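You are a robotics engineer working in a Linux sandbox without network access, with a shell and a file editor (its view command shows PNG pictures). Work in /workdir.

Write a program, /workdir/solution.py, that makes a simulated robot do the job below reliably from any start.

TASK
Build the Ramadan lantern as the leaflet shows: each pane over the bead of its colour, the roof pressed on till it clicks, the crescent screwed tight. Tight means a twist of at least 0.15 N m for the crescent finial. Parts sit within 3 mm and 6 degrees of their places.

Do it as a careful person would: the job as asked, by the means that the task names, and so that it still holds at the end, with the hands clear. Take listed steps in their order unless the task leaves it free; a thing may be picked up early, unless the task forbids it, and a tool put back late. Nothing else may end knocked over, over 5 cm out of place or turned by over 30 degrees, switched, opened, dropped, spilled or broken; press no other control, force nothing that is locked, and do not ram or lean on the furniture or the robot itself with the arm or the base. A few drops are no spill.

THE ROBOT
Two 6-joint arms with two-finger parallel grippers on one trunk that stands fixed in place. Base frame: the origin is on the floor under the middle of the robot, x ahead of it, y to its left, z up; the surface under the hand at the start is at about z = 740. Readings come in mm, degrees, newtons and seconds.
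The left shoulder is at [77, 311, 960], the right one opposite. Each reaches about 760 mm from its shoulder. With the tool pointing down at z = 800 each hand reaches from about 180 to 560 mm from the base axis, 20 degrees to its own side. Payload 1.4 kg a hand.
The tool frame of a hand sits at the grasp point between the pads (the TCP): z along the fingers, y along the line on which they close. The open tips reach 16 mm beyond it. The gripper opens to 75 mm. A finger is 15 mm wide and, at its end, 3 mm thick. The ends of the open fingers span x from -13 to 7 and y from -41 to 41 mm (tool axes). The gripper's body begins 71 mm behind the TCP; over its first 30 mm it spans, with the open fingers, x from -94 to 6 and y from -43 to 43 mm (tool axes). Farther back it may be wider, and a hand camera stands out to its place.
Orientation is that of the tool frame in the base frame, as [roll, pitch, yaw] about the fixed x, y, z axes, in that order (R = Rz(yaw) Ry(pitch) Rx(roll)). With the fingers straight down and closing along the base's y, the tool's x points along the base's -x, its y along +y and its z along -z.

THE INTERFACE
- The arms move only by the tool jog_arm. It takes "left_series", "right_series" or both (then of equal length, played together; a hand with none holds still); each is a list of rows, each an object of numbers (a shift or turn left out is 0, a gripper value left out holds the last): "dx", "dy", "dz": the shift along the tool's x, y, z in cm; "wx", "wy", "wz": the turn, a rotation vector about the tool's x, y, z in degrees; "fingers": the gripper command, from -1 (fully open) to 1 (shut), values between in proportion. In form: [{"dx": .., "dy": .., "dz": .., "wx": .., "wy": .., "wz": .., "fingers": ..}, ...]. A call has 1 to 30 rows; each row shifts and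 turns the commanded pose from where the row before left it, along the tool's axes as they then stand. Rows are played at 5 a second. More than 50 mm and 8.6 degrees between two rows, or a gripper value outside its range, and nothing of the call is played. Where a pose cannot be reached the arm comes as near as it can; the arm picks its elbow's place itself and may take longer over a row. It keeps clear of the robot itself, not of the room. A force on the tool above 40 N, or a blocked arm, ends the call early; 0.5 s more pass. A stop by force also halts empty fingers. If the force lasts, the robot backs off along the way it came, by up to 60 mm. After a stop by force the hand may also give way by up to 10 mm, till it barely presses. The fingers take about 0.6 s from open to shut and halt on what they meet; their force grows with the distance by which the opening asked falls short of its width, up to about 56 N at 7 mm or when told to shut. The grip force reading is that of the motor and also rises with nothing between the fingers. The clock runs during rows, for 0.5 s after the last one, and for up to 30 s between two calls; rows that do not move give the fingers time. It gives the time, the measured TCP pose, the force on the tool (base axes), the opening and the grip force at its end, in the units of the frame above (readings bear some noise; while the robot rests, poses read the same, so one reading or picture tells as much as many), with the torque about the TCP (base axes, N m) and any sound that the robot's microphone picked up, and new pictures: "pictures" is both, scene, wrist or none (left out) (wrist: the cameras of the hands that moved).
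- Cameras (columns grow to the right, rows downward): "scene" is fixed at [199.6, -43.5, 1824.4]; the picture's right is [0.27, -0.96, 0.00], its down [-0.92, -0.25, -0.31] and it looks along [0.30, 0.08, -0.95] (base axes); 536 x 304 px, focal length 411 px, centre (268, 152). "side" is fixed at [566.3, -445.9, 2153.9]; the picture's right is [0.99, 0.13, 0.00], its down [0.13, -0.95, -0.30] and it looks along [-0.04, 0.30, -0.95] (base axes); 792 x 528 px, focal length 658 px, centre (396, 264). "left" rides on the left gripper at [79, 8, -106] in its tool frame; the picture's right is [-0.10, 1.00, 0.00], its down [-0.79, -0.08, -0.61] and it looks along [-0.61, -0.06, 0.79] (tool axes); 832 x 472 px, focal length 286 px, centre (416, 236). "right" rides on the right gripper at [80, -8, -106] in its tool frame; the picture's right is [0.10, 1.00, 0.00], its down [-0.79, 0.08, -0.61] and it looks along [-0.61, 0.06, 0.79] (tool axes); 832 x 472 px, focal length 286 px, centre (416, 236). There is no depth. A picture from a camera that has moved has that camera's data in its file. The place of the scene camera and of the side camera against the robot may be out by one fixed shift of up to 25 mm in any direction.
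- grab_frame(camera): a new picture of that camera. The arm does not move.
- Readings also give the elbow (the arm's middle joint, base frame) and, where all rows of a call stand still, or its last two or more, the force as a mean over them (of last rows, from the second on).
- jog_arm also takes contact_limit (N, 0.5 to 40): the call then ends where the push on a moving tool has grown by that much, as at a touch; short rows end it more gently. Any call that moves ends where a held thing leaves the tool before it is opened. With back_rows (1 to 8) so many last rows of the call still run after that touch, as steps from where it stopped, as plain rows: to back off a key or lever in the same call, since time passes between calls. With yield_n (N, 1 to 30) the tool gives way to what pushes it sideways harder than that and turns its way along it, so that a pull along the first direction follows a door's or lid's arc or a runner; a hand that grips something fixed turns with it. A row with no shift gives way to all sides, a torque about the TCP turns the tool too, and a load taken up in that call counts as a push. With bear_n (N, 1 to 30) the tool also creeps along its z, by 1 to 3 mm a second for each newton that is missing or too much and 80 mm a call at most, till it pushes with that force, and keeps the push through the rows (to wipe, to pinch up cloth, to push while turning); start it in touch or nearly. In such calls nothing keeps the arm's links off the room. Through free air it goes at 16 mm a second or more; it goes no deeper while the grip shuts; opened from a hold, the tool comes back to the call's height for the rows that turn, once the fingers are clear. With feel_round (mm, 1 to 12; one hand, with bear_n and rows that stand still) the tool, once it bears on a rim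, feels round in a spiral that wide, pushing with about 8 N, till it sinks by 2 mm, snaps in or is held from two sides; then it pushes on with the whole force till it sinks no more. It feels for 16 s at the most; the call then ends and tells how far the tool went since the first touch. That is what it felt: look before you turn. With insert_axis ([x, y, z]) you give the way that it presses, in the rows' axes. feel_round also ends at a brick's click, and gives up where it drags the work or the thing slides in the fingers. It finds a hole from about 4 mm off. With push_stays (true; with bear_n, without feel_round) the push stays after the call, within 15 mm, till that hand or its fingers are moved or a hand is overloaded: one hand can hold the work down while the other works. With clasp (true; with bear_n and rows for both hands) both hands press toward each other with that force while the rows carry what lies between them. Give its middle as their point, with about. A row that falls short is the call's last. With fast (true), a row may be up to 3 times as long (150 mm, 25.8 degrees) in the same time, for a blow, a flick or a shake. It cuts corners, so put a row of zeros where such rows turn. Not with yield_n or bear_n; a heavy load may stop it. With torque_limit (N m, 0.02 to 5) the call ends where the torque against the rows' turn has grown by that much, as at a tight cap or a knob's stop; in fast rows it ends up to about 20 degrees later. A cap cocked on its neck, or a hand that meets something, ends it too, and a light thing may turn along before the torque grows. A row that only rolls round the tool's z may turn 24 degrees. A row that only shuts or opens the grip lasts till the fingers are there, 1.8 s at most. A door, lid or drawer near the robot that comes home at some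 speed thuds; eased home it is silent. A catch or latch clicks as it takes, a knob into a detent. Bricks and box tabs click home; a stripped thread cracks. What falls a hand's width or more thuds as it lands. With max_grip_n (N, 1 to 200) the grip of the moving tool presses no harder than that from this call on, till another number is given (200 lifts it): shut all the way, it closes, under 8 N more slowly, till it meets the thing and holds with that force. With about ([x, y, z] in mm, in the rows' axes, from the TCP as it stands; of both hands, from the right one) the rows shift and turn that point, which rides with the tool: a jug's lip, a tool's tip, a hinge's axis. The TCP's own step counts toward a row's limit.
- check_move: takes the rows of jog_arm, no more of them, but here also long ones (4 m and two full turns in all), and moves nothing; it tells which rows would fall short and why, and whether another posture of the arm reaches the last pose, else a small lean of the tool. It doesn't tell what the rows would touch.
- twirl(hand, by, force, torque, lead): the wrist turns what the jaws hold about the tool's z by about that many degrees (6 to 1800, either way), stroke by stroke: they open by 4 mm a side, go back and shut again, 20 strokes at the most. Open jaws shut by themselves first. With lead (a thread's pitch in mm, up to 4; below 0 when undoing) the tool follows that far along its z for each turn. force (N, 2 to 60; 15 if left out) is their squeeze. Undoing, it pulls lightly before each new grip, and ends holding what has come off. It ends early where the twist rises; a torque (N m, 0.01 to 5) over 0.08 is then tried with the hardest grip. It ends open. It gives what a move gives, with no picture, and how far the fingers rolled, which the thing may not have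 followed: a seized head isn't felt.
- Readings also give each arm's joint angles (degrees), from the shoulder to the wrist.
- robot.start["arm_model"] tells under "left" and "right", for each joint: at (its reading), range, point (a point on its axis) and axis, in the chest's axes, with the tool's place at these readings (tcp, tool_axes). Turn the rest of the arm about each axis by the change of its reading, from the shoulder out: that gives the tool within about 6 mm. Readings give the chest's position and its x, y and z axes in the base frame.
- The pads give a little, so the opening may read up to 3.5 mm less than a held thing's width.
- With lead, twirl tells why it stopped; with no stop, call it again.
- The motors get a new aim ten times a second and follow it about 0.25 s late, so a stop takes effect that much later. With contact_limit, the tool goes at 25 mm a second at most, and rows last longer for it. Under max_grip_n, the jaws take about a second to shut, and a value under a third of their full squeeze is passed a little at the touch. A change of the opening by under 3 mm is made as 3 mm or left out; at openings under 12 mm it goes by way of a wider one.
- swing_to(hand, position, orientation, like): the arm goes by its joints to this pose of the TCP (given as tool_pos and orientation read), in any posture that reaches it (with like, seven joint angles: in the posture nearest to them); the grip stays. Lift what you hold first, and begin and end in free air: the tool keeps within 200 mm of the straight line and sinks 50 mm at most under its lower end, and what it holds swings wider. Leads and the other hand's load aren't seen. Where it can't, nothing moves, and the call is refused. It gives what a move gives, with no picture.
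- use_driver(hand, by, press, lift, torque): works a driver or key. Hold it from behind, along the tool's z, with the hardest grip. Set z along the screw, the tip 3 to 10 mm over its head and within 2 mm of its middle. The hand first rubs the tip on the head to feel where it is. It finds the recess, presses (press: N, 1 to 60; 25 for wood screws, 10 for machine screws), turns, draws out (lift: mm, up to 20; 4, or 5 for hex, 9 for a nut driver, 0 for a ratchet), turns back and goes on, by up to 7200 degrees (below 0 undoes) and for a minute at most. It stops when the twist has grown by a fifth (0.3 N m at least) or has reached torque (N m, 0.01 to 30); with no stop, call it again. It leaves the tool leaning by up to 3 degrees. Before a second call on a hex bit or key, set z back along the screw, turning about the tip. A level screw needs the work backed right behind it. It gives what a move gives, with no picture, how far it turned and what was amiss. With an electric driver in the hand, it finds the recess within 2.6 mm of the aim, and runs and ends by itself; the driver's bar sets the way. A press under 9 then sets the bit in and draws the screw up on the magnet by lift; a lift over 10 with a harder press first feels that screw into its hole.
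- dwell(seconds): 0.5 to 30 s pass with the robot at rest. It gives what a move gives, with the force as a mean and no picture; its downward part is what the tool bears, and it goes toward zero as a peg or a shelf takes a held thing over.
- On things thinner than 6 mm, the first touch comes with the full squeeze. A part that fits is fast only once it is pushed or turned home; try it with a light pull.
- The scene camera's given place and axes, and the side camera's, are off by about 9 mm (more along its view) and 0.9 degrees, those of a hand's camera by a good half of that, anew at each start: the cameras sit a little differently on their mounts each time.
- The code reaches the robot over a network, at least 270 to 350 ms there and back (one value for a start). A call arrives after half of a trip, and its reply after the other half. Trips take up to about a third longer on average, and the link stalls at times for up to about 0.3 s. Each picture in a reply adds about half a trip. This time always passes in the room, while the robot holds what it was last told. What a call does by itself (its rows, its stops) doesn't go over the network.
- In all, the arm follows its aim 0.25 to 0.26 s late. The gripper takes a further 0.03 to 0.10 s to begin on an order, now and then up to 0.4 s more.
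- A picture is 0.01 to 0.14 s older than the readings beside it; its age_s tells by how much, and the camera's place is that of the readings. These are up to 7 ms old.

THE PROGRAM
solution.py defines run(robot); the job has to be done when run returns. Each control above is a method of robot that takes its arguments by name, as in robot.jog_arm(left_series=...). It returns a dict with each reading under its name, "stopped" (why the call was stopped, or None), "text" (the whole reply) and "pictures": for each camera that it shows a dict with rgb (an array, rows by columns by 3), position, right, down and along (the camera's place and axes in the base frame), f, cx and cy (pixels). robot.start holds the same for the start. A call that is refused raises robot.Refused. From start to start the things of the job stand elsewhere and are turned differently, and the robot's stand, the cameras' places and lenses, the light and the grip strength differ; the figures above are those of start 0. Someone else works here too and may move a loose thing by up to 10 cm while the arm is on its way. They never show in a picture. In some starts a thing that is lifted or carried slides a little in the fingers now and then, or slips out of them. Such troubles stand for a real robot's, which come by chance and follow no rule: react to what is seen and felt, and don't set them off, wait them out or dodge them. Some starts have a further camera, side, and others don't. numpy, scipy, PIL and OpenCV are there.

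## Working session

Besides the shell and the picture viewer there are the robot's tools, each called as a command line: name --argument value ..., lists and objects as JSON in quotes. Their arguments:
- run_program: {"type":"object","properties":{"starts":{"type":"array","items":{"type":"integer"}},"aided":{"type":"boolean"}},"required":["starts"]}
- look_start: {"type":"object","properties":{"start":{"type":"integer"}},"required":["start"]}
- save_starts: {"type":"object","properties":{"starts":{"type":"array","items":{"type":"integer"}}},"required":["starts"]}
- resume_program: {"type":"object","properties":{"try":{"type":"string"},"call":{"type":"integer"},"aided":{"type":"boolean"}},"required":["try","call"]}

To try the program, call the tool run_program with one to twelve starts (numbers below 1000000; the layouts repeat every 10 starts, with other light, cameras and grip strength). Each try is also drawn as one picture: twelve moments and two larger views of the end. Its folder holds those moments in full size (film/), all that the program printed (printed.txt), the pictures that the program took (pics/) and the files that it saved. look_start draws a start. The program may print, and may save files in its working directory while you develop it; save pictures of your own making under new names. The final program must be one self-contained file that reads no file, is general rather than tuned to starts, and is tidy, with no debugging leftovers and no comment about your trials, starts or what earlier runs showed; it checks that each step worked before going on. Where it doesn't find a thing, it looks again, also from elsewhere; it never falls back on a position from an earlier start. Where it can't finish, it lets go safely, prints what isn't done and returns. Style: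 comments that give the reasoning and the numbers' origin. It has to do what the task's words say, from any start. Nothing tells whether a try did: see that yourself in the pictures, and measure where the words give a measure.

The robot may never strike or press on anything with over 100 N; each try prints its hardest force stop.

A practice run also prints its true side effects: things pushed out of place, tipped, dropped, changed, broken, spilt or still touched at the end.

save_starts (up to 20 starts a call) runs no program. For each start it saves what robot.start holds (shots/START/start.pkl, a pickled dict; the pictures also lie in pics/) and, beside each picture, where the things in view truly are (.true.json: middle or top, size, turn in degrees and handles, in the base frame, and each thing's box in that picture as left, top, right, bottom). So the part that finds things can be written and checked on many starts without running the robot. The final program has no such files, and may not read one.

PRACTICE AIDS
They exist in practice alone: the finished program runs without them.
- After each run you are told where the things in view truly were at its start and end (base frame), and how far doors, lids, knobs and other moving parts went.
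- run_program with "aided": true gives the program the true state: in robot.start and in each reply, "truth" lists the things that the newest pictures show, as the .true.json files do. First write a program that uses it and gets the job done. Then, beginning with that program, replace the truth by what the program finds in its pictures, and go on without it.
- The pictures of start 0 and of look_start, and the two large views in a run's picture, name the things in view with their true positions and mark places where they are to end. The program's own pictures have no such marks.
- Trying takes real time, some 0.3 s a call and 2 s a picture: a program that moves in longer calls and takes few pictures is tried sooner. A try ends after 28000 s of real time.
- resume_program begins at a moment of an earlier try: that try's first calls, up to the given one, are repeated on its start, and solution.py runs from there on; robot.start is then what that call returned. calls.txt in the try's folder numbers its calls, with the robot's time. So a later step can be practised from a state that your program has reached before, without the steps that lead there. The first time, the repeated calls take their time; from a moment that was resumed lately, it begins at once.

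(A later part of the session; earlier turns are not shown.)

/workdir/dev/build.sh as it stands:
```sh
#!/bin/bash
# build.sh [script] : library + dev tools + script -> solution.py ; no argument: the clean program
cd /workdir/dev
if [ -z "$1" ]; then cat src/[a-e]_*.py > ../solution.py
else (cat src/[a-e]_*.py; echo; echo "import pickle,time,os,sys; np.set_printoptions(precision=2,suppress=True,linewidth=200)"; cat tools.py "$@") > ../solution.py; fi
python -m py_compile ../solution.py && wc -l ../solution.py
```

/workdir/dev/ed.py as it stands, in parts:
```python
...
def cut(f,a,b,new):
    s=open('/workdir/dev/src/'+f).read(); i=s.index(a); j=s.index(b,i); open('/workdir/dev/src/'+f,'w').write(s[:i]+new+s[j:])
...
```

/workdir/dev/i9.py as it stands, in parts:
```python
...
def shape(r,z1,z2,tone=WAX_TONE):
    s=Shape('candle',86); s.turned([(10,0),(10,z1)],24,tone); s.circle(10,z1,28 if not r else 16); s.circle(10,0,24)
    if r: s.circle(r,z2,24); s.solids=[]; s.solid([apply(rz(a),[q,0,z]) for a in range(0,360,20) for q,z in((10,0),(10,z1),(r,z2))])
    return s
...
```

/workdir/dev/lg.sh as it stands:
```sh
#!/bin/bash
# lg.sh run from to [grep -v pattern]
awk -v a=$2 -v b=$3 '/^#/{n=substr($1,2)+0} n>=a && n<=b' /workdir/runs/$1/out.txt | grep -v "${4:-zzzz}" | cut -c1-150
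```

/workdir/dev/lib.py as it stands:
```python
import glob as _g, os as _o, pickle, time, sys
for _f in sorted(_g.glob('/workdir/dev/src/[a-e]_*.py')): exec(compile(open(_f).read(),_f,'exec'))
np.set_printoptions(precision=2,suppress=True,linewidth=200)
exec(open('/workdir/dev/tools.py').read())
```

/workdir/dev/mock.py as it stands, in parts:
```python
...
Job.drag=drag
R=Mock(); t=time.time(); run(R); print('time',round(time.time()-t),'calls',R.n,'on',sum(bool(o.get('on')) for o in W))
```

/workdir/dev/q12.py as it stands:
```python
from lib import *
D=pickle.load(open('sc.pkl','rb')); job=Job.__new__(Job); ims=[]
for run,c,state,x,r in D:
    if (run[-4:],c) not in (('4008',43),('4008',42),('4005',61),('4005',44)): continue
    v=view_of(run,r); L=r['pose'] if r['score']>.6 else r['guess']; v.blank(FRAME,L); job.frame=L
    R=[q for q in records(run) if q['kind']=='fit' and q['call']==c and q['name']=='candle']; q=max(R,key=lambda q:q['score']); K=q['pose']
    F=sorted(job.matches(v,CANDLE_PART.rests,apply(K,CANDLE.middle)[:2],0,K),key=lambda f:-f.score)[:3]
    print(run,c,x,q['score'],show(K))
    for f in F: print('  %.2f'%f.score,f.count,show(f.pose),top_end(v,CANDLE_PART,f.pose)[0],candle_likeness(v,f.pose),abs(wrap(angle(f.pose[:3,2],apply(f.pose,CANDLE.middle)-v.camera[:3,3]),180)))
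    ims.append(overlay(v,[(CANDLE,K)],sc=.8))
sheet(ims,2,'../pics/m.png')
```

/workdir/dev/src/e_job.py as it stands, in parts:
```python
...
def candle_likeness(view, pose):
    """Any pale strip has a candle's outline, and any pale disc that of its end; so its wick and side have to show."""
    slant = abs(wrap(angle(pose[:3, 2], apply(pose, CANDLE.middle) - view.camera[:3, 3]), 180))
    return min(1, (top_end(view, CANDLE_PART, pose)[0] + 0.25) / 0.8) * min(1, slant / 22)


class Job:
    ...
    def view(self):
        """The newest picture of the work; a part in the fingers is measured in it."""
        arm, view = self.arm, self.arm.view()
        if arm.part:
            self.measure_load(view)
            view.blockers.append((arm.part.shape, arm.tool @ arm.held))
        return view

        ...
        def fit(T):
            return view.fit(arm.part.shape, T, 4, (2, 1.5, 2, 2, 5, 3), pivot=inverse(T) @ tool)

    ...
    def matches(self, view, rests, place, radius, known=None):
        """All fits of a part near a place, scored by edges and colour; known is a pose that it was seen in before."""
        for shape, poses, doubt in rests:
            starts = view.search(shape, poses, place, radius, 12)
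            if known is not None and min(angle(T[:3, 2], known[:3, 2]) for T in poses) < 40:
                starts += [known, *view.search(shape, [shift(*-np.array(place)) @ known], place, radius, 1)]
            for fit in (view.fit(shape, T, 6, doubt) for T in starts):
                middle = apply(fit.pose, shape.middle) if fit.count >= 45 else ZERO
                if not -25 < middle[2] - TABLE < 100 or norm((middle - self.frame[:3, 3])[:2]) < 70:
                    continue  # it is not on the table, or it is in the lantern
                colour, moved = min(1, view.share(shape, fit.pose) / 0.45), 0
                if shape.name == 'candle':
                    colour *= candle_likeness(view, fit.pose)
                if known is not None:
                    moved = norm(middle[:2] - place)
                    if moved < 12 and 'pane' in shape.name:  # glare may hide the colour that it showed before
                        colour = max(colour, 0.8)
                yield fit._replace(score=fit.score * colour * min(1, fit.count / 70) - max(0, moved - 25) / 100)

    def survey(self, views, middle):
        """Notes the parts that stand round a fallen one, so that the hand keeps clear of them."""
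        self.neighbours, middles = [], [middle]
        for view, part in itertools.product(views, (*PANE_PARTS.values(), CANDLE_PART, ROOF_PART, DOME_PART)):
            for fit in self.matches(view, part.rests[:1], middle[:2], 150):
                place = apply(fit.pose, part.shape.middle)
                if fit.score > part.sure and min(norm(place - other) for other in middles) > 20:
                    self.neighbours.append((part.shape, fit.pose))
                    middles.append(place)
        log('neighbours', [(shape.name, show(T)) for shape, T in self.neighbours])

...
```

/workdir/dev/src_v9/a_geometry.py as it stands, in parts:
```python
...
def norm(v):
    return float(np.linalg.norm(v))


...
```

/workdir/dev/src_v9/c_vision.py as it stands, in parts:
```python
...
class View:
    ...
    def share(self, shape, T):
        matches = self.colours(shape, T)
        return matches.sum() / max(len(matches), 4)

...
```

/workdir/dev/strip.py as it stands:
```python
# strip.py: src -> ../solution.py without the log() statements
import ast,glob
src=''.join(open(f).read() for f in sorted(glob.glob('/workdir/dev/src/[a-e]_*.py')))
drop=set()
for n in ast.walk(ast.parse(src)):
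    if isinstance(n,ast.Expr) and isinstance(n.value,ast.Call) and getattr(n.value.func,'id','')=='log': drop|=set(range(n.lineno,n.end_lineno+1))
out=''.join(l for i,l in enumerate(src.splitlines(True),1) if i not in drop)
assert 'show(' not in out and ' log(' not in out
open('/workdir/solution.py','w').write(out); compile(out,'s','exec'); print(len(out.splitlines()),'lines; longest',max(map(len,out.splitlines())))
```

```bash
cd /workdir/dev; ./lg.sh 040_start3015 500 600 "held\|follow" | head -70; echo;  ./lg.sh 040_start2006 351 410 "held\|follow" | head -50
```

```text
#500 enter 1.69 [ 0.46 -0.56  9.69  1.34 -1.18 -0.2 ]
#506 sunk [ 0.34  0.03 -2.14]
#507 enter -1.07 [-0.28 -0.43  6.93  0.53 -0.74  0.53]
#508 enter 3.42 [-0.38 -1.58 11.42  1.16 -0.66 -0.14]
#515 sunk [-1.33 -0.61 -0.72]
#516 enter 0.18 [ 0.71 -4.76  8.18 -0.17 -0.3   0.7 ]
#517 enter 7.77 [-0.29  3.24 15.77  0.49  0.66  0.11]
#528 sunk [ 0.11 -0.11 -2.61]
#529 enter -1.43 [-1.06  2.18  6.57  0.08 -0.04  0.76]
#530 enter 4.13 [-1.35  3.77 12.13  1.23  0.27 -0.32]
#537 sunk [-0.44  0.35 -2.81]
#538 enter -1.23 [ 0.59 -0.24  6.77  0.46 -0.48  1.11]
#539 enter 5.71 [ 1.25  1.15 13.71  0.62  0.03 -0.19]
#550 sunk [-0.18 -0.8  -1.91]
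finial: it would not go in; trying again
#553 turn 16.28 0
#554 aside 42.93 [ -7.34 -39.32   3.  ]
#555 lantern 0.94 76 [311.0 7.6 742.4 | yaw -23.6 tilt 1.1]
#555 aside 50.97 [ 63.   -64.27   3.  ]
#557 lantern 0.74 105 [309.0 8.6 741.3 | yaw -23.6 tilt 0.2]
#559 enter 15.72 [-0.64 -1.14 23.72 -0.12  0.65  0.12]
#560 enter 6.79 [-0.95 -1.17 14.79  0.19 -0.07 -0.04]
#571 sunk [-0.15 -0.17 -2.43]
#572 enter -1.71 [-0.12  0.11  6.29  0.5  -1.14  0.4 ]
#573 enter 6.16 [-0.82  0.84 14.16 -0.25  0.12  0.2 ]
#579 sunk [ 0.72  0.55 -8.42]
#580 enter -8.59 [ 0.52  1.58 -0.59  0.84  0.45  1.39]
#580 down -0.59 [ 0.52  1.58 -0.59  0.84  0.45  1.39]
#584 lantern 0.95 140 [311.1 15.1 738.3 | yaw -22.2 tilt 0.4]
#584 inspect 0.87 108 (0.76, array([  0.11,  -0.39,   0.24,   0.35,  -0.53, 172.07]))
#584 took 613.38 12.03 1007.6
#584 STATE screw
#585 lantern 0.93 154 [312.3 14.5 738.4 | yaw -22.3 tilt 0.5]
#585 inspect 0.86 107 (0.76, array([  -0.26,    0.45,    6.38,    0.39,   -0.51, -172.55]))
#592 stroke False 23.4 [-0.14, 0.24, 0.1] [1.0, -0.8, 0.5] [-0.94 -1.74 -0.61]
#598 stroke False 23.3 [0.39, -0.21, 0.04] [-3.3, -4.6, 0.5] [ 0.34 -2.42  0.32]

#351 spot finial 0.92 109 [430.7 -521.3 747.7 | yaw -129.8 tilt 89.5]
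#352 spot finial 0.95 108 [429.2 -519.8 748.7 | yaw -130.2 tilt 90.5]
#352 plan 60.71 110.0 [-0.43  6.36 10.32] [-49.9   -2.47  11.89   2.94  -7.09   9.48]
#354 spot finial 0.88 108 [428.1 -517.1 752.7 | yaw -129.9 tilt 89.7]
#354 plan 60.64 110.0 [-0.27  6.33 10.31] [ 1.65  0.52 -0.62 -0.27  0.74 -0.24]
#355 spot finial 0.84 106 [427.5 -515.8 753.1 | yaw -129.5 tilt 89.0]
#355 plan 60.7 110.0 [-0.24  6.22 10.27] [-1.54  0.86  0.54 -0.11  0.16 -0.35]
#373 short 9.67 True
#374 grip 23.6 [ 6.59 -0.36 10.36]
#375 turn 13.33 0
#377 TEXT right hand out of reach, approached as far as the arm can: row 1 (row 1: joint 4 at its end (1 is at the shoulder); short by 19.0 mm and 6.0
finial: the arm fell short; trying again
#379 turn 13.33 0
#380 aside 197.93 [-26.94 -29.56   3.  ]
#381 lantern 0.91 231 [314.7 22.8 741.0 | yaw -19.0 tilt 0.7]
#381 aside 108.93 [-5.33 39.64  3.  ]
#383 lantern 0.95 133 [315.3 23.3 742.8 | yaw -18.7 tilt 0.5]
#384 enter 18.45 [ 2.8  -0.61 26.45  1.51  0.23  0.87]
#385 enter 1.88 [-2.12  2.4   9.88 -0.95  0.38 -0.24]
#395 sunk [ 0.39  0.53 -7.48]
#396 enter -7.35 [ 0.38  0.44  0.65 -0.55 -0.07 -0.81]
#396 down 0.65 [ 0.38  0.44  0.65 -0.55 -0.07 -0.81]
#400 lantern 0.9 190 [320.8 25.2 739.2 | yaw -19.6 tilt 0.7]
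#400 inspect 0.84 108 (0.76, array([ 0.31,  0.38,  0.58, -0.56,  0.46, -5.33]))
#400 took 174.82 8.94 760.8
#400 STATE screw
#402 lantern 0.89 592 [304.7 29.6 741.3 | yaw -18.0 tilt 0.2]
#402 errors [-0.    0.21 -0.16  2.53  0.73  1.45  0.    0.82  0.33] [304.4 29.9 740.9 | yaw -18.1 tilt 0.1]
#403 lantern 0.98 154 [308.0 28.4 737.7 | yaw -18.0 tilt 0.2]
#403 inspect 0.83 108 (0.88, array([ 0.51, -0.07,  5.85,  0.32, -0.58, 93.7 ]))
#410 stroke False 23.8 [-0.01, -0.03, 0.03] [-1.9, 1.2, 0.5] [-2.44 -0.1  -1.06]
```

```bash
cd /workdir/dev; cat > ed13.py <<'EOF'
from ed import *
cut(J,"                colour, moved = min(1, view.share","    def survey(",'''                moved = 0 if known is None else norm(middle[:2] - place)
                colour = min(1, view.share(shape, fit.pose) / 0.45)
                likeness = candle_likeness(view, fit.pose) if shape.name == 'candle' else 1
                if known is not None and moved < 12:  # glare or a poor angle may hide what it showed before
                    colour, likeness = max(colour, 0.8 * ('pane' in shape.name)), max(likeness, 0.8)
                score = fit.score * colour * likeness * min(1, fit.count / 70)
                yield fit._replace(score=score - max(0, moved - 25) / 100)

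''')
EOF
python ed13.py; sed -n '/def matches/,/def survey/p' src/e_job.py; python q12.py;  ./mc.sh 4 7 candle
```

```text
    def matches(self, view, rests, place, radius, known=None):
        """All fits of a part near a place, scored by edges and colour; known is a pose that it was seen in before."""
        for shape, poses, doubt in rests:
            starts = view.search(shape, poses, place, radius, 12)
            if known is not None and min(angle(T[:3, 2], known[:3, 2]) for T in poses) < 40:
                starts += [known, *view.search(shape, [shift(*-np.array(place)) @ known], place, radius, 1)]
            for fit in (view.fit(shape, T, 6, doubt) for T in starts):
                middle = apply(fit.pose, shape.middle) if fit.count >= 45 else ZERO
                if not -25 < middle[2] - TABLE < 100 or norm((middle - self.frame[:3, 3])[:2]) < 70:
                    continue  # it is not on the table, or it is in the lantern
                moved = 0 if known is None else norm(middle[:2] - place)
                colour = min(1, view.share(shape, fit.pose) / 0.45)
                likeness = candle_likeness(view, fit.pose) if shape.name == 'candle' else 1
                if known is not None and moved < 12:  # glare or a poor angle may hide what it showed before
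                    colour, likeness = max(colour, 0.8 * ('pane' in shape.name)), max(likeness, 0.8)
                score = fit.score * colour * likeness * min(1, fit.count / 70)
                yield fit._replace(score=score - max(0, moved - 25) / 100)

    def survey(self, views, middle):
036_start4005 44 [0.87, 101.0, 381.3, 123.6, 750.6, -142.5, 88.5] 0.868726653073122 [381.3 123.6 750.6 | yaw -142.5 tilt 88.5]
  0.92 101 [381.7 123.4 750.2 | yaw -148.1 tilt 88.7] 0.9445088296813179 1 45.57148689414052
  0.92 101 [381.7 123.4 750.2 | yaw -148.1 tilt 88.7] 0.9445088296813179 1 45.57148689414052
  0.90 101 [380.5 124.0 751.2 | yaw -117.1 tilt 88.2] 0.9372050324097451 1 44.930707010796596
036_start4005 61 [0.86, 82.0, 381.4, 125.6, 750.2, -79.4, 88.7] 0.8636415508068321 [381.4 125.6 750.2 | yaw -79.4 tilt 88.7]
  0.89 82 [381.1 125.7 750.4 | yaw -78.6 tilt 88.5] 0.9927090089726414 1 50.79258785842376
  0.63 65 [296.2 116.3 749.5 | yaw 14.5 tilt 75.0] 0.8997627978353836 1 70.5196879957171
  0.48 69 [281.6 118.2 753.5 | yaw 57.8 tilt 83.0] 0.45 0.8749999999999999 63.61166684234885
036_start4008 42 [0.91, 88.0, 417.4, 180.3, 750.7, -0.0, 0.5] 0.9141381531401567 [417.4 180.3 750.7 | yaw -0.0 tilt 0.5]
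  0.92 88 [417.1 180.4 750.8 | yaw -0.0 tilt 0.5] 0.8605104706544898 1 40.12663231435167
  0.91 88 [417.2 180.4 750.8 | yaw -0.0 tilt 0.5] 0.8626371437841268 1 40.10668048725233
  0.91 88 [417.2 180.4 750.8 | yaw -0.0 tilt 0.5] 0.8626371437841268 1 40.10668048725233
036_start4008 43 [0.9, 88.0, 418.1, 181.1, 751.0, -0.0, 0.4] 0.8993398369667421 [418.1 181.1 751.0 | yaw -0.0 tilt 0.4]
  0.90 88 [417.8 181.2 751.1 | yaw -0.0 tilt 0.3] 0.8955088835617891 1 39.69111034574749
  0.90 88 [417.7 181.3 751.2 | yaw -0.0 tilt 0.3] 0.8925194516664497 1 39.68277806534297
  0.90 88 [417.7 181.3 751.2 | yaw -0.0 tilt 0.3] 0.8925194516664497 1 39.68277806534297
4: 1 laid candle|1 The lantern is built.| 0
5: 1 candle: it is no longer where it was|1 laid candle|1 The lantern is built.| 0
6: 1 Stopped, as it lies out of reach. Not done: candle, red pane, red pane, green pane, green pane, blue pane, blue pane, roof, dome, finial, screwing.| 0
7: 1 candle: it is no longer where it was|1 laid candle|1 The lantern is built.| 0
```

```bash
cd /workdir/dev; sed -n 1,30p mock.py | cut -c1-200; sed 's/^R=Mock()/m0=Job.matches\ndef mm(job,view,*a):\n    F=list(m0(job,view,*a)); print("M",[(round(f.score,2),f.count,round(candle_likeness(view,f.pose),2)) for f in F]); return F\nJob.matches=mm\nR=Mock()/' mock.py > /tmp/mock2.py; cp /tmp/mock2.py mock2.py; timeout 40 python -u mock2.py 7 candle | grep -v "M \[\]" | head -24; rm mock2.py
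```

```text
# mock.py seed drops...: the job on an ideal robot with ideal vision (smoke test of planning and recovery)
from lib import *
import json
seed=int(sys.argv[1]); DROPS={n:1 for n in sys.argv[2:] if n[0]!='-'}; rng=np.random.default_rng(seed); VERB='-v' in sys.argv
import lib
if not VERB: lib.log=lambda *a: None
PARTS={p.shape.name:p for p in (CANDLE_PART,ROOF_PART,DOME_PART,FINIAL_PART,*PANE_PARTS.values())}
W=[]
for t in json.load(open('/workdir/shots/%d/pics/000_scene.true.json'%(200+seed%10)))['things']:
    n=[k for k in (*PARTS,'frame') if k in t['name'] and 'board' not in t['name']]
    if n: W.append(dict(name=n[0],T=tpose(t)))
FR=[o for o in W if o['name']=='frame'][0]; FR['T']=shift(*FR['T'][:2,3],TABLE)@rz(heading(FR['T'][:,0]))
for n,p in PARTS.items():
    if not any(o['name']==n for o in W): W.append(dict(name=n,T=shift(480,300*p.side)@p.rests[0][1][0]))
def settle_on_table(o,T):
    o['T']=higher(T,TABLE-apply(T,PARTS[o['name']].shape.marks[:,0])[:,2].min())
def fall(o):
    p=PARTS[o['name']]; m=apply(o['T'],p.shape.middle); S=p.rests[1][1] if p is not FINIAL_PART else p.rests[0][1]
    if p.fence or p is CANDLE_PART: S=[T for T in S if abs(T[2,2])<.1]
    while True:
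        xy=m[:2]+rng.normal(0,35,2)
        if norm(xy-FR['T'][:2,3])>140 and xy[0]>215 and all(norm(xy-q['T'][:2,3])>70 for q in W if q is not o): break
        m[:2]=xy if xy[0]>215 else m[:2]
    settle_on_table(o,shift(*xy)@S[rng.integers(len(S))]); print('fell',o['name'],show(o['T'])); o['stuck']=bool(p.fence) and rng.random()<.35
class Mock:
    class Refused(Exception): pass
    def __init__(s):
        s.start=pickle.load(open('/workdir/shots/%d/start.pkl'%(200+seed%10),'rb')); s.a={k:Arm(s,k) for k in ('left','right')}; s.held={}; s.n=0; s.strokes=0
        for a in s.a.values(): a.w=75
    def reply(s,stopped=None,text=''):
M [(0.9, 88, 1)]
M [(0.9, 88, 1), (0.9, 88, 1), (0.9, 88, 1)]
M [(0.9, 88, 1), (0.9, 88, 1), (0.9, 88, 1)]
M [(0.9, 88, 1), (0.9, 88, 1), (0.9, 88, 1)]
fell candle [266.3 -153.0 750.0 | yaw -75.0 tilt 90.0]
candle: it slipped out of the fingers; trying again
M [(0.79, 81, 0.87)]
M [(0.79, 88, 0.87), (0.79, 88, 0.87), (0.79, 88, 0.87)]
M [(0.61, 54, 0.87), (0.61, 54, 0.87), (0.61, 54, 0.87)]
candle: it is no longer where it was; trying again
M [(0.9, 101, 1)]
M [(0.9, 96, 1), (0.9, 96, 1), (0.9, 96, 1)]
M [(0.9, 101, 1), (0.9, 101, 1), (0.9, 101, 1)]
M [(0.9, 101, 1), (0.9, 101, 1), (0.9, 101, 1)]
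laid candle [316.6 -189.6 740.4 | yaw 123.2 tilt 2.3]
M [(0.9, 88, 1)]
M [(0.9, 88, 1), (0.9, 88, 1), (0.9, 88, 1)]
M [(0.9, 88, 1)]
M [(0.9, 88, 1)]
M [(0.9, 88, 1), (0.9, 88, 1), (0.9, 88, 1)]
M [(0.9, 88, 1), (0.9, 88, 1), (0.9, 88, 1)]
seated candle from 0 calls 111
M [(0.9, 100, 0.69), (0.9, 83, 0.69)]
M [(0.9, 100, 0.69), (0.9, 100, 0.69), (0.9, 100, 0.69)]
```

```bash
cd /workdir/dev; rm -rf src_v10; cp -r src src_v10; python strip.py && python unused.py; cp ../solution.py clean_v10.py; ./build.sh x_full.py; cat x_full.py | head -60
```

```text
2004 lines; longest 120
2143 ../solution.py
_run=run
def run(robot):
    instrument(); watch_paths(); R=Logged(robot); m0=Job.mount; s0=Job.screw_tight; n=[0]
    def mount(job,part,seats):
        save_state(job,'%d'%n[0],seats=seats,part=part.shape.name); n[0]+=1; t=time.time(); c=time.process_time(); log('=====',part.shape.name); r=m0(job,part,seats); log('took',time.time()-t,time.process_time()-c,job.arm.reply['time']); return r
    def screw(job):
        save_state(job,'screw'); return s0(job)
    Job.mount=mount; Job.screw_tight=screw
    so=sys.stdout; sys.stdout=open('out.txt','w')
    try: (RESUME if 'RESUME' in globals() else _run)(R)
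    except Exception:
        import traceback; traceback.print_exc(file=sys.stdout)
    finally:
        sys.stdout.close(); sys.stdout=so
        print(''.join([l[:160] for l in open('out.txt') if not l.startswith('#') or 'STOP' in l or 'reach' in l or 'EVENT' in l][-6:]))
```

run_program --starts '[306,310,311,312,313,314,315,316,317,318,319,326]'

```text
start 306: the program ran to its end; ended at 1096 s after 531 calls; force stops 0; side effects: none; picture: runs/041_start306/film.png
truly, at the start (base frame, mm): lantern frame middle [557.0, 13.0, 804.0], turned -72.0 degrees; tall wax candle middle [408.0, 305.0, 795.0], turned -94.0 degrees; red pane middle [473.0, 300.0, 803.0], turned -94.0 degrees; green pane middle [479.0, 376.0, 803.0], turned -94.0 degrees; blue pane middle [467.0, 224.0, 803.0], turned -94.0 degrees; red pane middle [552.0, 370.0, 803.0], turned -94.0 degrees; green pane middle [540.0, 218.0, 803.0], turned -94.0 degrees; blue pane middle [546.0, 294.0, 803.0], turned -94.0 degrees; copper dome middle [530.0, -418.0, 773.0], turned -118.0 degrees; lantern roof middle [393.0, -300.0, 807.0], turned -121.0 degrees; crescent finial middle [415.0, -485.0, 753.0], turned -129.0 degrees; pane board middle [478.0, 299.0, 756.0], turned -94.0 degrees; roof board middle [489.0, -359.0, 746.0], turned -97.0 degrees
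truly, at the end (base frame, mm): lantern frame middle [317.0, 27.0, 804.0], turned -78.0 degrees; tall wax candle middle [317.0, 27.0, 807.0], turned -126.0 degrees; red pane middle [266.0, 16.0, 815.0], turned -78.0 degrees; green pane middle [302.0, -23.0, 815.0], turned 162.0 degrees; blue pane middle [282.0, 66.0, 815.0], turned -138.0 degrees; red pane middle [368.0, 37.0, 815.0], turned -77.0 degrees; green pane middle [333.0, 76.0, 815.0], turned 162.0 degrees; blue pane middle [352.0, -12.0, 815.0], turned -138.0 degrees; copper dome middle [318.0, 27.0, 937.0], turned -63.0 degrees; lantern roof middle [317.0, 27.0, 916.0], turned -78.0 degrees; crescent finial middle [317.0, 27.0, 985.0], turned 44.0 degrees; pane board middle [478.0, 299.0, 756.0], turned -94.0 degrees; roof board middle [490.0, -357.0, 746.0], turned -97.0 degrees
#470 STOP stopped in row 4 (right hand): the torque grew by the amount asked; the commanded pose is now the measured one
#518 STOP stopped in row 16 (right hand): the torque grew by the amount asked; the commanded pose is now the measured one
The lantern is built.

start 310: the program ran to its end; ended at 1357 s after 730 calls; force stops 0; side effects: none; picture: runs/041_start310/film.png
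truly, at the start (base frame, mm): lantern frame middle [550.0, 26.0, 804.0], turned -114.0 degrees; tall wax candle middle [460.0, 317.0, 795.0], turned -82.0 degrees; red pane middle [524.0, 326.0, 803.0], turned -82.0 degrees; green pane middle [513.0, 402.0, 803.0], turned -82.0 degrees; blue pane middle [535.0, 251.0, 803.0], turned -82.0 degrees; red pane middle [585.0, 412.0, 803.0], turned -82.0 degrees; green pane middle [607.0, 262.0, 803.0], turned -82.0 degrees; blue pane middle [596.0, 337.0, 803.0], turned -82.0 degrees; copper dome middle [562.0, -397.0, 773.0], turned 117.0 degrees; lantern roof middle [512.0, -251.0, 808.0], turned -111.0 degrees; crescent finial middle [427.0, -448.0, 749.0], turned 22.0 degrees; roof board middle [493.0, -281.0, 746.0], turned -77.0 degrees; pane board middle [529.0, 327.0, 756.0], turned -82.0 degrees
truly, at the end (base frame, mm): lantern frame middle [321.0, 27.0, 804.0], turned -138.0 degrees; tall wax candle middle [320.0, 28.0, 807.0], turned -143.0 degrees; red pane middle [285.0, 66.0, 815.0], turned -138.0 degrees; green pane middle [270.0, 16.0, 815.0], turned -78.0 degrees; blue pane middle [305.0, -22.0, 815.0], turned 162.0 degrees; red pane middle [356.0, -12.0, 815.0], turned -138.0 degrees; green pane middle [372.0, 38.0, 815.0], turned -78.0 degrees; blue pane middle [337.0, 77.0, 815.0], turned 162.0 degrees; copper dome middle [321.0, 27.0, 937.0], turned 176.0 degrees; lantern roof middle [321.0, 27.0, 916.0], turned -78.0 degrees; crescent finial middle [321.0, 27.0, 985.0], turned 137.0 degrees; roof board middle [494.0, -280.0, 746.0], turned -77.0 degrees; pane board middle [529.0, 327.0, 756.0], turned -82.0 degrees
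finial: it would not go in; trying again
finial: it would not go in; trying again
#718 STOP stopped in row 14 (left hand): the torque grew by the amount asked; the commanded pose is now the measured one
The lantern is built.

start 311: the program ran to its end; ended at 1001 s after 458 calls; force stops 0; side effects: none; picture: runs/041_start311/film.png
truly, at the start (base frame, mm): lantern frame middle [557.0, 27.0, 804.0], turned 81.0 degrees; tall wax candle middle [405.0, 374.0, 795.0], turned -91.0 degrees; red pane middle [470.0, 373.0, 803.0], turned -91.0 degrees; green pane middle [471.0, 449.0, 803.0], turned -91.0 degrees; blue pane middle [469.0, 297.0, 803.0], turned -91.0 degrees; red pane middle [544.0, 448.0, 803.0], turned -91.0 degrees; green pane middle [542.0, 296.0, 803.0], turned -91.0 degrees; blue pane middle [543.0, 372.0, 803.0], turned -91.0 degrees; copper dome middle [504.0, -382.0, 768.0], turned 42.0 degrees; lantern roof middle [492.0, -185.0, 808.0], turned -87.0 degrees; crescent finial middle [432.0, -379.0, 756.0], turned 8.0 degrees; pane board middle [475.0, 373.0, 756.0], turned -91.0 degrees; roof board middle [495.0, -237.0, 746.0], turned -87.0 degrees
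truly, at the end (base frame, mm): lantern frame middle [294.0, -4.0, 804.0], turned 93.0 degrees; tall wax candle middle [294.0, -4.0, 807.0], turned -177.0 degrees; red pane middle [243.0, -6.0, 815.0], turned -87.0 degrees; green pane middle [270.0, -50.0, 815.0], turned 153.0 degrees; blue pane middle [266.0, 40.0, 815.0], turned -147.0 degrees; red pane middle [346.0, -1.0, 815.0], turned -87.0 degrees; green pane middle [317.0, 43.0, 815.0], turned 153.0 degrees; blue pane middle [322.0, -47.0, 815.0], turned -147.0 degrees; copper dome middle [294.0, -3.0, 937.0], turned 137.0 degrees; lantern roof middle [294.0, -4.0, 916.0], turned -27.0 degrees; crescent finial middle [294.0, -4.0, 985.0], turned 140.0 degrees; pane board middle [475.0, 373.0, 756.0], turned -91.0 degrees; roof board middle [495.0, -237.0, 746.0], turned -87.0 degrees
#443 STOP stopped in row 27 (right hand): the torque grew by the amount asked; the commanded pose is now the measured one
The lantern is built.

start 312: the program ran to its end; ended at 1067 s after 495 calls; force stops 0; side effects: none; picture: runs/041_start312/film.png
truly, at the start (base frame, mm): lantern frame middle [526.0, -15.0, 804.0], turned 114.0 degrees; tall wax candle middle [459.0, 323.0, 795.0], turned -84.0 degrees; red pane middle [524.0, 330.0, 803.0], turned -84.0 degrees; green pane middle [516.0, 406.0, 803.0], turned -84.0 degrees; blue pane middle [531.0, 255.0, 803.0], turned -84.0 degrees; red pane middle [588.0, 413.0, 803.0], turned -84.0 degrees; green pane middle [604.0, 262.0, 803.0], turned -84.0 degrees; blue pane middle [596.0, 338.0, 803.0], turned -84.0 degrees; copper dome middle [436.0, -422.0, 768.0], turned -24.0 degrees; lantern roof middle [486.0, -247.0, 808.0], turned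 139.0 degrees; crescent finial middle [510.0, -383.0, 761.0], turned -16.0 degrees; roof board middle [535.0, -300.0, 746.0], turned -90.0 degrees; pane board middle [529.0, 331.0, 756.0], turned -84.0 degrees
truly, at the end (base frame, mm): lantern frame middle [322.0, 5.0, 804.0], turned 97.0 degrees; tall wax candle middle [322.0, 6.0, 807.0], turned -137.0 degrees; red pane middle [270.0, -1.0, 815.0], turned -83.0 degrees; green pane middle [302.0, -43.0, 815.0], turned 158.0 degrees; blue pane middle [290.0, 46.0, 815.0], turned -143.0 degrees; red pane middle [374.0, 13.0, 815.0], turned -82.0 degrees; green pane middle [341.0, 54.0, 815.0], turned 157.0 degrees; blue pane middle [353.0, -35.0, 815.0], turned -142.0 degrees; copper dome middle [322.0, 6.0, 937.0], turned 46.0 degrees; lantern roof middle [322.0, 5.0, 916.0], turned 157.0 degrees; crescent finial middle [322.0, 5.0, 985.0], turned 139.0 degrees; pane board middle [529.0, 331.0, 756.0], turned -84.0 degrees; roof board middle [535.0, -300.0, 746.0], turned -90.0 degrees
#477 STOP stopped in row 28 (right hand): the torque grew by the amount asked; the commanded pose is now the measured one
The lantern is built.

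start 313: the program ran to its end; ended at 1072 s after 497 calls; force stops 0; side effects: none; picture: runs/041_start313/film.png
truly, at the start (base frame, mm): lantern frame middle [564.0, -31.0, 804.0], turned -11.0 degrees; tall wax candle middle [406.0, 275.0, 795.0], turned -80.0 degrees; red pane middle [470.0, 286.0, 803.0], turned -80.0 degrees; green pane middle [457.0, 361.0, 803.0], turned -80.0 degrees; blue pane middle [483.0, 212.0, 803.0], turned -80.0 degrees; red pane middle [529.0, 374.0, 803.0], turned -80.0 degrees; green pane middle [555.0, 224.0, 803.0], turned -80.0 degrees; blue pane middle [542.0, 299.0, 803.0], turned -80.0 degrees; copper dome middle [515.0, -321.0, 773.0], turned -173.0 degrees; lantern roof middle [401.0, -477.0, 803.0], turned -64.0 degrees; crescent finial middle [378.0, -323.0, 753.0], turned 56.0 degrees; roof board middle [485.0, -346.0, 746.0], turned -84.0 degrees; pane board middle [475.0, 287.0, 756.0], turned -80.0 degrees
truly, at the end (base frame, mm): lantern frame middle [317.0, 33.0, 804.0], turned -17.0 degrees; tall wax candle middle [317.0, 33.0, 807.0], turned -113.0 degrees; red pane middle [301.0, -17.0, 815.0], turned 163.0 degrees; green pane middle [282.0, 72.0, 815.0], turned -137.0 degrees; blue pane middle [267.0, 21.0, 815.0], turned -77.0 degrees; red pane middle [333.0, 82.0, 815.0], turned 162.0 degrees; green pane middle [352.0, -6.0, 815.0], turned -137.0 degrees; blue pane middle [368.0, 45.0, 815.0], turned -77.0 degrees; copper dome middle [317.0, 32.0, 937.0], turned -127.0 degrees; lantern roof middle [317.0, 33.0, 916.0], turned 42.0 degrees; crescent finial middle [317.0, 33.0, 985.0], turned 108.0 degrees; pane board middle [475.0, 287.0, 756.0], turned -80.0 degrees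; roof board middle [485.0, -346.0, 746.0], turned -84.0 degrees
#482 STOP stopped in row 18 (left hand): the torque grew by the amount asked; the commanded pose is now the measured one
The lantern is built.

start 314: the program ran to its end; ended at 850 s after 403 calls; force stops 0; side effects: none; picture: runs/041_start314/film.png
truly, at the start (base frame, mm): lantern frame middle [516.0, -16.0, 804.0], turned 88.0 degrees; tall wax candle middle [412.0, 324.0, 795.0], turned -85.0 degrees; red pane middle [477.0, 330.0, 803.0], turned -85.0 degrees; green pane middle [470.0, 406.0, 803.0], turned -85.0 degrees; blue pane middle [483.0, 254.0, 803.0], turned -85.0 degrees; red pane middle [543.0, 412.0, 803.0], turned -85.0 degrees; green pane middle [556.0, 261.0, 803.0], turned -85.0 degrees; blue pane middle [549.0, 336.0, 803.0], turned -85.0 degrees; copper dome middle [518.0, -421.0, 773.0], turned -132.0 degrees; lantern roof middle [396.0, -270.0, 808.0], turned -59.0 degrees; crescent finial middle [384.0, -438.0, 749.0], turned -109.0 degrees; roof board middle [485.0, -300.0, 746.0], turned -90.0 degrees; pane board middle [482.0, 331.0, 756.0], turned -85.0 degrees
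truly, at the end (base frame, mm): lantern frame middle [321.0, 10.0, 804.0], turned 98.0 degrees; tall wax candle middle [321.0, 11.0, 807.0], turned -146.0 degrees; red pane middle [269.0, 3.0, 815.0], turned -82.0 degrees; green pane middle [302.0, -38.0, 815.0], turned 158.0 degrees; blue pane middle [289.0, 51.0, 815.0], turned -142.0 degrees; red pane middle [372.0, 18.0, 815.0], turned -82.0 degrees; green pane middle [340.0, 59.0, 815.0], turned 158.0 degrees; blue pane middle [353.0, -30.0, 815.0], turned -142.0 degrees; copper dome middle [321.0, 10.0, 937.0], turned -63.0 degrees; lantern roof middle [321.0, 10.0, 916.0], turned -23.0 degrees; crescent finial middle [201.0, -223.0, 751.0], turned -44.0 degrees; pane board middle [481.0, 331.0, 756.0], turned -85.0 degrees; roof board middle [486.0, -299.0, 746.0], turned -90.0 degrees
#369 STOP stopped in row 10 (right hand): the held thing left the tool; the commanded pose is now the measured one
finial: stopped in row 10 (right hand): the held thing left the tool; the commanded pose is now the measured one; trying again
Stopped, as it lies out of reach. Not done: finial, screwing.

start 315: the program ran to its end; ended at 1149 s after 554 calls; force stops 0; side effects: none; picture: runs/041_start315/film.png
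truly, at the start (base frame, mm): lantern frame middle [521.0, -134.0, 804.0], turned -140.0 degrees; tall wax candle middle [452.0, 175.0, 795.0], turned -91.0 degrees; red pane middle [517.0, 174.0, 803.0], turned -91.0 degrees; green pane middle [518.0, 250.0, 803.0], turned -91.0 degrees; blue pane middle [516.0, 98.0, 803.0], turned -91.0 degrees; red pane middle [591.0, 249.0, 803.0], turned -91.0 degrees; green pane middle [589.0, 97.0, 803.0], turned -91.0 degrees; blue pane middle [590.0, 173.0, 803.0], turned -91.0 degrees; copper dome middle [596.0, -596.0, 768.0], turned 47.0 degrees; lantern roof middle [465.0, -392.0, 808.0], turned 127.0 degrees; crescent finial middle [426.0, -553.0, 749.0], turned -10.0 degrees; pane board middle [522.0, 174.0, 756.0], turned -91.0 degrees; roof board middle [535.0, -450.0, 746.0], turned -90.0 degrees
truly, at the end (base frame, mm): lantern frame middle [320.0, 15.0, 804.0], turned -141.0 degrees; tall wax candle middle [320.0, 15.0, 807.0], turned -67.0 degrees; red pane middle [288.0, 56.0, 815.0], turned -141.0 degrees; green pane middle [269.0, 8.0, 815.0], turned -81.0 degrees; blue pane middle [301.0, -33.0, 815.0], turned 159.0 degrees; red pane middle [353.0, -25.0, 815.0], turned -142.0 degrees; green pane middle [371.0, 24.0, 815.0], turned -82.0 degrees; blue pane middle [339.0, 64.0, 815.0], turned 159.0 degrees; copper dome middle [321.0, 15.0, 937.0], turned 129.0 degrees; lantern roof middle [320.0, 15.0, 916.0], turned -141.0 degrees; crescent finial middle [320.0, 15.0, 985.0], turned 140.0 degrees; roof board middle [537.0, -450.0, 746.0], turned -90.0 degrees; pane board middle [522.0, 174.0, 756.0], turned -91.0 degrees
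#463 STOP stopped in row 23 (right hand): the torque grew by the amount asked; the commanded pose is now the measured one
#538 STOP stopped in row 29 (right hand): the torque grew by the amount asked; the commanded pose is now the measured one
The lantern is built.

start 316: the program ran to its end; ended at 1297 s after 519 calls; force stops 1, the hardest at 40 N; side effects: none; picture: runs/041_start316/film.png
truly, at the start (base frame, mm): lantern frame middle [557.0, 13.0, 804.0], turned -72.0 degrees; tall wax candle middle [408.0, 305.0, 795.0], turned -94.0 degrees; red pane middle [473.0, 300.0, 803.0], turned -94.0 degrees; green pane middle [479.0, 376.0, 803.0], turned -94.0 degrees; blue pane middle [467.0, 224.0, 803.0], turned -94.0 degrees; red pane middle [552.0, 370.0, 803.0], turned -94.0 degrees; green pane middle [540.0, 218.0, 803.0], turned -94.0 degrees; blue pane middle [546.0, 294.0, 803.0], turned -94.0 degrees; copper dome middle [530.0, -418.0, 773.0], turned -118.0 degrees; lantern roof middle [393.0, -300.0, 807.0], turned -121.0 degrees; crescent finial middle [415.0, -485.0, 753.0], turned -129.0 degrees; pane board middle [478.0, 299.0, 756.0], turned -94.0 degrees; roof board middle [489.0, -359.0, 746.0], turned -97.0 degrees
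truly, at the end (base frame, mm): lantern frame middle [315.0, 28.0, 804.0], turned -78.0 degrees; tall wax candle middle [315.0, 29.0, 807.0], turned 158.0 degrees; red pane middle [264.0, 16.0, 815.0], turned -78.0 degrees; green pane middle [300.0, -22.0, 815.0], turned 163.0 degrees; blue pane middle [461.0, 155.0, 745.0], turned 170.0 degrees; red pane middle [366.0, 40.0, 815.0], turned -77.0 degrees; green pane middle [497.0, 188.0, 742.0], turned -2.0 degrees; blue pane middle [552.0, 155.0, 742.0], turned 178.0 degrees; copper dome middle [530.0, -418.0, 773.0], turned -118.0 degrees; lantern roof middle [393.0, -300.0, 807.0], turned -121.0 degrees; crescent finial middle [415.0, -485.0, 753.0], turned -129.0 degrees; pane board middle [442.0, 332.0, 758.0], turned -103.0 degrees; roof board middle [489.0, -359.0, 746.0], turned -97.0 degrees
green pane: the fingers missed it; trying again
green pane: it is no longer where it was; trying again
green pane: it is no longer where it was; trying again
green pane: it is no longer where it was; trying again
green pane: it is no longer where it was; trying again
Stopped, as it could not be put in its place. Not done: green pane, blue pane, blue pane, roof, dome, finial, screwing.

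start 317: the program ran to its end; ended at 996 s after 479 calls; force stops 0; side effects: none; picture: runs/041_start317/film.png
truly, at the start (base frame, mm): lantern frame middle [420.0, -155.0, 804.0], turned 116.0 degrees; tall wax candle middle [412.0, 203.0, 795.0], turned -86.0 degrees; red pane middle [477.0, 208.0, 803.0], turned -86.0 degrees; green pane middle [472.0, 284.0, 803.0], turned -86.0 degrees; blue pane middle [483.0, 132.0, 803.0], turned -86.0 degrees; red pane middle [545.0, 289.0, 803.0], turned -86.0 degrees; green pane middle [555.0, 137.0, 803.0], turned -86.0 degrees; blue pane middle [550.0, 213.0, 803.0], turned -86.0 degrees; copper dome middle [504.0, -575.0, 773.0], turned 171.0 degrees; lantern roof middle [505.0, -422.0, 808.0], turned -101.0 degrees; crescent finial middle [410.0, -515.0, 761.0], turned -166.0 degrees; roof board middle [496.0, -473.0, 746.0], turned -101.0 degrees; pane board middle [482.0, 208.0, 756.0], turned -86.0 degrees
truly, at the end (base frame, mm): lantern frame middle [297.0, 0.0, 804.0], turned 99.0 degrees; tall wax candle middle [296.0, 1.0, 807.0], turned -107.0 degrees; red pane middle [245.0, -7.0, 815.0], turned -81.0 degrees; green pane middle [278.0, -48.0, 815.0], turned 159.0 degrees; blue pane middle [264.0, 41.0, 815.0], turned -141.0 degrees; red pane middle [349.0, 9.0, 815.0], turned -81.0 degrees; green pane middle [315.0, 49.0, 815.0], turned 159.0 degrees; blue pane middle [330.0, -40.0, 815.0], turned -141.0 degrees; copper dome middle [296.0, 0.0, 937.0], turned -112.0 degrees; lantern roof middle [297.0, 0.0, 916.0], turned -22.0 degrees; crescent finial middle [297.0, 1.0, 991.0], turned -154.0 degrees; roof board middle [496.0, -473.0, 746.0], turned -101.0 degrees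; pane board middle [482.0, 208.0, 756.0], turned -86.0 degrees
bringing the frame near: the lantern is not where it was; trying again
#433 TEXT right hand out of reach, approached as far as the arm can: row 9 (row 9: joint 4 at its end (1 is at the shoulder); short by 3.0 mm and 7.0 degrees)
finial: the arm fell short; trying again
Stopped, as it lies out of reach. Not done: finial, screwing.

start 318: the program ran to its end; ended at 1299 s after 638 calls; force stops 0; side effects: none; picture: runs/041_start318/film.png
truly, at the start (base frame, mm): lantern frame middle [464.0, -145.0, 804.0], turned 147.0 degrees; tall wax candle middle [406.0, 188.0, 795.0], turned -85.0 degrees; red pane middle [471.0, 194.0, 803.0], turned -85.0 degrees; green pane middle [464.0, 269.0, 803.0], turned -85.0 degrees; blue pane middle [478.0, 118.0, 803.0], turned -85.0 degrees; red pane middle [537.0, 276.0, 803.0], turned -85.0 degrees; green pane middle [550.0, 124.0, 803.0], turned -85.0 degrees; blue pane middle [544.0, 200.0, 803.0], turned -85.0 degrees; copper dome middle [549.0, -572.0, 773.0], turned 25.0 degrees; lantern roof middle [436.0, -395.0, 808.0], turned 145.0 degrees; crescent finial middle [576.0, -412.0, 753.0], turned -105.0 degrees; pane board middle [476.0, 194.0, 756.0], turned -85.0 degrees; roof board middle [482.0, -452.0, 746.0], turned -95.0 degrees
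truly, at the end (base frame, mm): lantern frame middle [298.0, 6.0, 804.0], turned 157.0 degrees; tall wax candle middle [298.0, 7.0, 807.0], turned -107.0 degrees; red pane middle [277.0, -41.0, 815.0], turned 156.0 degrees; green pane middle [267.0, 48.0, 815.0], turned -144.0 degrees; blue pane middle [247.0, 0.0, 815.0], turned -84.0 degrees; red pane middle [319.0, 54.0, 815.0], turned 157.0 degrees; green pane middle [329.0, -36.0, 815.0], turned -144.0 degrees; blue pane middle [350.0, 12.0, 815.0], turned -83.0 degrees; copper dome middle [299.0, 7.0, 937.0], turned 91.0 degrees; lantern roof middle [298.0, 6.0, 916.0], turned -143.0 degrees; crescent finial middle [298.0, 6.0, 985.0], turned 52.0 degrees; roof board middle [481.0, -451.0, 746.0], turned -95.0 degrees; pane board middle [476.0, 194.0, 756.0], turned -85.0 degrees
#551 STOP stopped in row 5 (right hand): the torque grew by the amount asked; the commanded pose is now the measured one
#564 STOP stopped in row 4 (right hand): the torque grew by the amount asked; the commanded pose is now the measured one
#585 STOP stopped in row 4 (right hand): the torque grew by the amount asked; the commanded pose is now the measured one
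#601 STOP stopped in row 6 (right hand): the torque grew by the amount asked; the commanded pose is now the measured one
#624 STOP stopped in row 14 (right hand): the torque grew by the amount asked; the commanded pose is now the measured one
The lantern is built.

start 319: the program ran to its end; ended at 1080 s after 511 calls; force stops 0; side effects: none; picture: runs/041_start319/film.png
truly, at the start (base frame, mm): lantern frame middle [527.0, -68.0, 804.0], turned 47.0 degrees; tall wax candle middle [411.0, 290.0, 795.0], turned -81.0 degrees; red pane middle [476.0, 300.0, 803.0], turned -81.0 degrees; green pane middle [464.0, 375.0, 803.0], turned -81.0 degrees; blue pane middle [488.0, 225.0, 803.0], turned -81.0 degrees; red pane middle [536.0, 387.0, 803.0], turned -81.0 degrees; green pane middle [560.0, 237.0, 803.0], turned -81.0 degrees; blue pane middle [548.0, 312.0, 803.0], turned -81.0 degrees; copper dome middle [508.0, -488.0, 768.0], turned 89.0 degrees; lantern roof middle [517.0, -289.0, 808.0], turned -174.0 degrees; crescent finial middle [408.0, -404.0, 757.0], turned -56.0 degrees; pane board middle [481.0, 301.0, 756.0], turned -81.0 degrees; roof board middle [501.0, -339.0, 746.0], turned -94.0 degrees
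truly, at the end (base frame, mm): lantern frame middle [308.0, 11.0, 804.0], turned 39.0 degrees; tall wax candle middle [308.0, 11.0, 807.0], turned -117.0 degrees; red pane middle [276.0, 52.0, 815.0], turned -142.0 degrees; green pane middle [256.0, 4.0, 815.0], turned -81.0 degrees; blue pane middle [290.0, -38.0, 815.0], turned 159.0 degrees; red pane middle [341.0, -30.0, 815.0], turned -141.0 degrees; green pane middle [360.0, 19.0, 815.0], turned -81.0 degrees; blue pane middle [327.0, 60.0, 815.0], turned 159.0 degrees; copper dome middle [308.0, 11.0, 937.0], turned -169.0 degrees; lantern roof middle [308.0, 11.0, 916.0], turned -141.0 degrees; crescent finial middle [308.0, 11.0, 985.0], turned -179.0 degrees; pane board middle [481.0, 301.0, 756.0], turned -81.0 degrees; roof board middle [501.0, -339.0, 746.0], turned -94.0 degrees
#451 STOP stopped in row 4 (right hand): the torque grew by the amount asked; the commanded pose is now the measured one
#483 STOP stopped in row 5 (right hand): the torque grew by the amount asked; the commanded pose is now the measured one
#494 STOP stopped in row 16 (right hand): the torque grew by the amount asked; the commanded pose is now the measured one
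The lantern is built.

start 326: the program ran to its end; ended at 1179 s after 549 calls; force stops 0; side effects: none; picture: runs/041_start326/film.png
truly, at the start (base frame, mm): lantern frame middle [557.0, 13.0, 804.0], turned -72.0 degrees; tall wax candle middle [408.0, 305.0, 795.0], turned -94.0 degrees; red pane middle [473.0, 300.0, 803.0], turned -94.0 degrees; green pane middle [479.0, 376.0, 803.0], turned -94.0 degrees; blue pane middle [467.0, 224.0, 803.0], turned -94.0 degrees; red pane middle [552.0, 370.0, 803.0], turned -94.0 degrees; green pane middle [540.0, 218.0, 803.0], turned -94.0 degrees; blue pane middle [546.0, 294.0, 803.0], turned -94.0 degrees; copper dome middle [530.0, -418.0, 773.0], turned -118.0 degrees; lantern roof middle [393.0, -300.0, 807.0], turned -121.0 degrees; crescent finial middle [415.0, -485.0, 753.0], turned -129.0 degrees; pane board middle [478.0, 299.0, 756.0], turned -94.0 degrees; roof board middle [489.0, -359.0, 746.0], turned -97.0 degrees
truly, at the end (base frame, mm): lantern frame middle [317.0, 29.0, 804.0], turned -77.0 degrees; tall wax candle middle [317.0, 29.0, 807.0], turned -156.0 degrees; red pane middle [267.0, 17.0, 815.0], turned -77.0 degrees; green pane middle [302.0, -21.0, 815.0], turned 163.0 degrees; blue pane middle [282.0, 67.0, 815.0], turned -137.0 degrees; red pane middle [368.0, 41.0, 815.0], turned -77.0 degrees; green pane middle [332.0, 78.0, 815.0], turned 163.0 degrees; blue pane middle [352.0, -9.0, 815.0], turned -137.0 degrees; copper dome middle [317.0, 29.0, 937.0], turned -61.0 degrees; lantern roof middle [317.0, 29.0, 916.0], turned -77.0 degrees; crescent finial middle [317.0, 29.0, 985.0], turned 44.0 degrees; pane board middle [478.0, 299.0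, 756.0], turned -94.0 degrees; roof board middle [493.0, -353.0, 746.0], turned -97.0 degrees
#402 TEXT right hand out of reach, approached as far as the arm can: row 23 (row 23: joint 4 at its end (1 is at the shoulder); short by 23.0 mm and 6.0 degreesfinial: the arm fell short; trying again
#405 TEXT right hand out of reach, approached as far as the arm can: row 4 (row 4: joint 4 at its end (1 is at the shoulder); short by 10.0 mm and 3.0 degrees)
finial: the arm fell short; trying again
#533 STOP stopped in row 28 (left hand): the torque grew by the amount asked; the commanded pose is now the measured one
The lantern is built.
```

```bash
cd /workdir/dev; grep -v "^#" ../runs/041_start317/out.txt; ./lg.sh 041_start317 405 480 "held\|follow" | head -70
```

```text
bringing the frame near: the lantern is not where it was; trying again
finial: the arm fell short; trying again
Stopped, as it lies out of reach. Not done: finial, screwing.
#405 enter 0.76 [-0.75 -3.21  8.76  0.2  -0.68 -0.08]
#406 enter 5.22 [ 1.62 -0.39 13.22  0.47 -0.15  0.03]
#415 sunk [-0.29  0.83  1.07]
#416 enter 1.34 [-0.47 -0.36  9.34 -0.82 -1.75  0.26]
#417 enter 5.34 [ 0.39  0.53 13.34  0.24  0.41 -0.55]
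#425 sunk [-0.7  -0.06 -4.99]
#426 enter -4.59 [-1.05  1.74  3.41 -1.42 -1.52  0.14]
#429 down 3.38 [-0.71 -0.39  3.38 -2.1  -1.98  0.59]
#433 TEXT right hand out of reach, approached as far as the arm can: row 9 (row 9: joint 4 at its end (1 is at the shoulder); short by 3.0 mm and 7.0 
finial: the arm fell short; trying again
#436 lantern 0.84 639 [293.7 -0.0 740.4 | yaw -21.6 tilt 0.2]
#436 errors [ 0.    0.1   0.18  1.28 -0.12  0.78  0.41  0.32  0.25] [293.6 0.2 740.3 | yaw -21.6 tilt 0.2]
#437 spot finial 0.0 0 
#438 spot finial 0.0 0 
#439 spot finial 0.0 0 
#440 spot finial 0.0 0 
#441 spot finial 0.0 0 
#442 spot finial 0.0 0 
#444 spot finial 0.0 0 
#445 spot finial 0.66 85 [369.8 -280.8 756.4 | yaw 32.4 tilt 11.3]
#446 spot finial 0.0 108 [380.1 -281.6 766.4 | yaw 35.5 tilt 13.3]
#448 lantern 0.85 529 [302.3 0.2 741.0 | yaw -22.0 tilt 0.2]
#448 errors [ 0.   -0.84  0.65 -1.37 -0.21  3.06  1.17 -0.33  0.46] [302.3 0.3 740.9 | yaw -22.0 tilt 0.1]
#449 spot finial 0.0 0 
#450 spot finial 0.0 0 
#451 spot finial 0.0 0 
#452 spot finial 0.0 0 
#453 spot finial 0.0 0 
#454 spot finial 0.0 0 
#455 spot finial 0.0 0 
#456 spot finial 0.7 78 [360.4 274.7 749.7 | yaw 117.9 tilt 20.8]
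#458 spot finial 0.0 102 [367.4 278.4 752.8 | yaw 87.8 tilt 25.4]
#460 lantern 0.85 635 [293.5 -0.1 740.2 | yaw -21.7 tilt 0.1]
#460 errors [-0.    0.05  0.23  1.25 -0.11  0.75  0.44  0.36  0.27] [293.4 0.0 740.1 | yaw -21.7 tilt 0.1]
#461 spot finial 0.0 77 [357.8 113.2 766.2 | yaw 93.8 tilt 131.0]
#462 spot finial 0.0 0 
#463 spot finial 0.0 0 
#464 spot finial 0.0 0 
#465 spot finial 0.0 0 
#466 spot finial 0.0 0 
#467 spot finial 0.0 0 
#468 spot finial 0.61 83 [383.1 -300.2 758.2 | yaw 96.7 tilt 76.3]
#470 lantern 0.86 528 [302.5 0.3 740.8 | yaw -22.0 tilt 0.2]
#470 errors [-0.   -0.82  0.63 -1.39 -0.21  3.08  1.1  -0.29  0.43] [302.4 0.3 740.7 | yaw -22.0 tilt 0.1]
#471 spot finial 0.0 0 
#472 spot finial 0.0 0 
#473 spot finial 0.0 0 
#474 spot finial 0.0 0 
#475 spot finial 0.0 0 
#476 spot finial 0.0 0 
#477 spot finial 0.0 0 
#478 spot finial 0.65 63 [393.2 238.6 769.2 | yaw -136.5 tilt 117.7]
Stopped, as it lies out of reach. Not done: finial, screwing.
```

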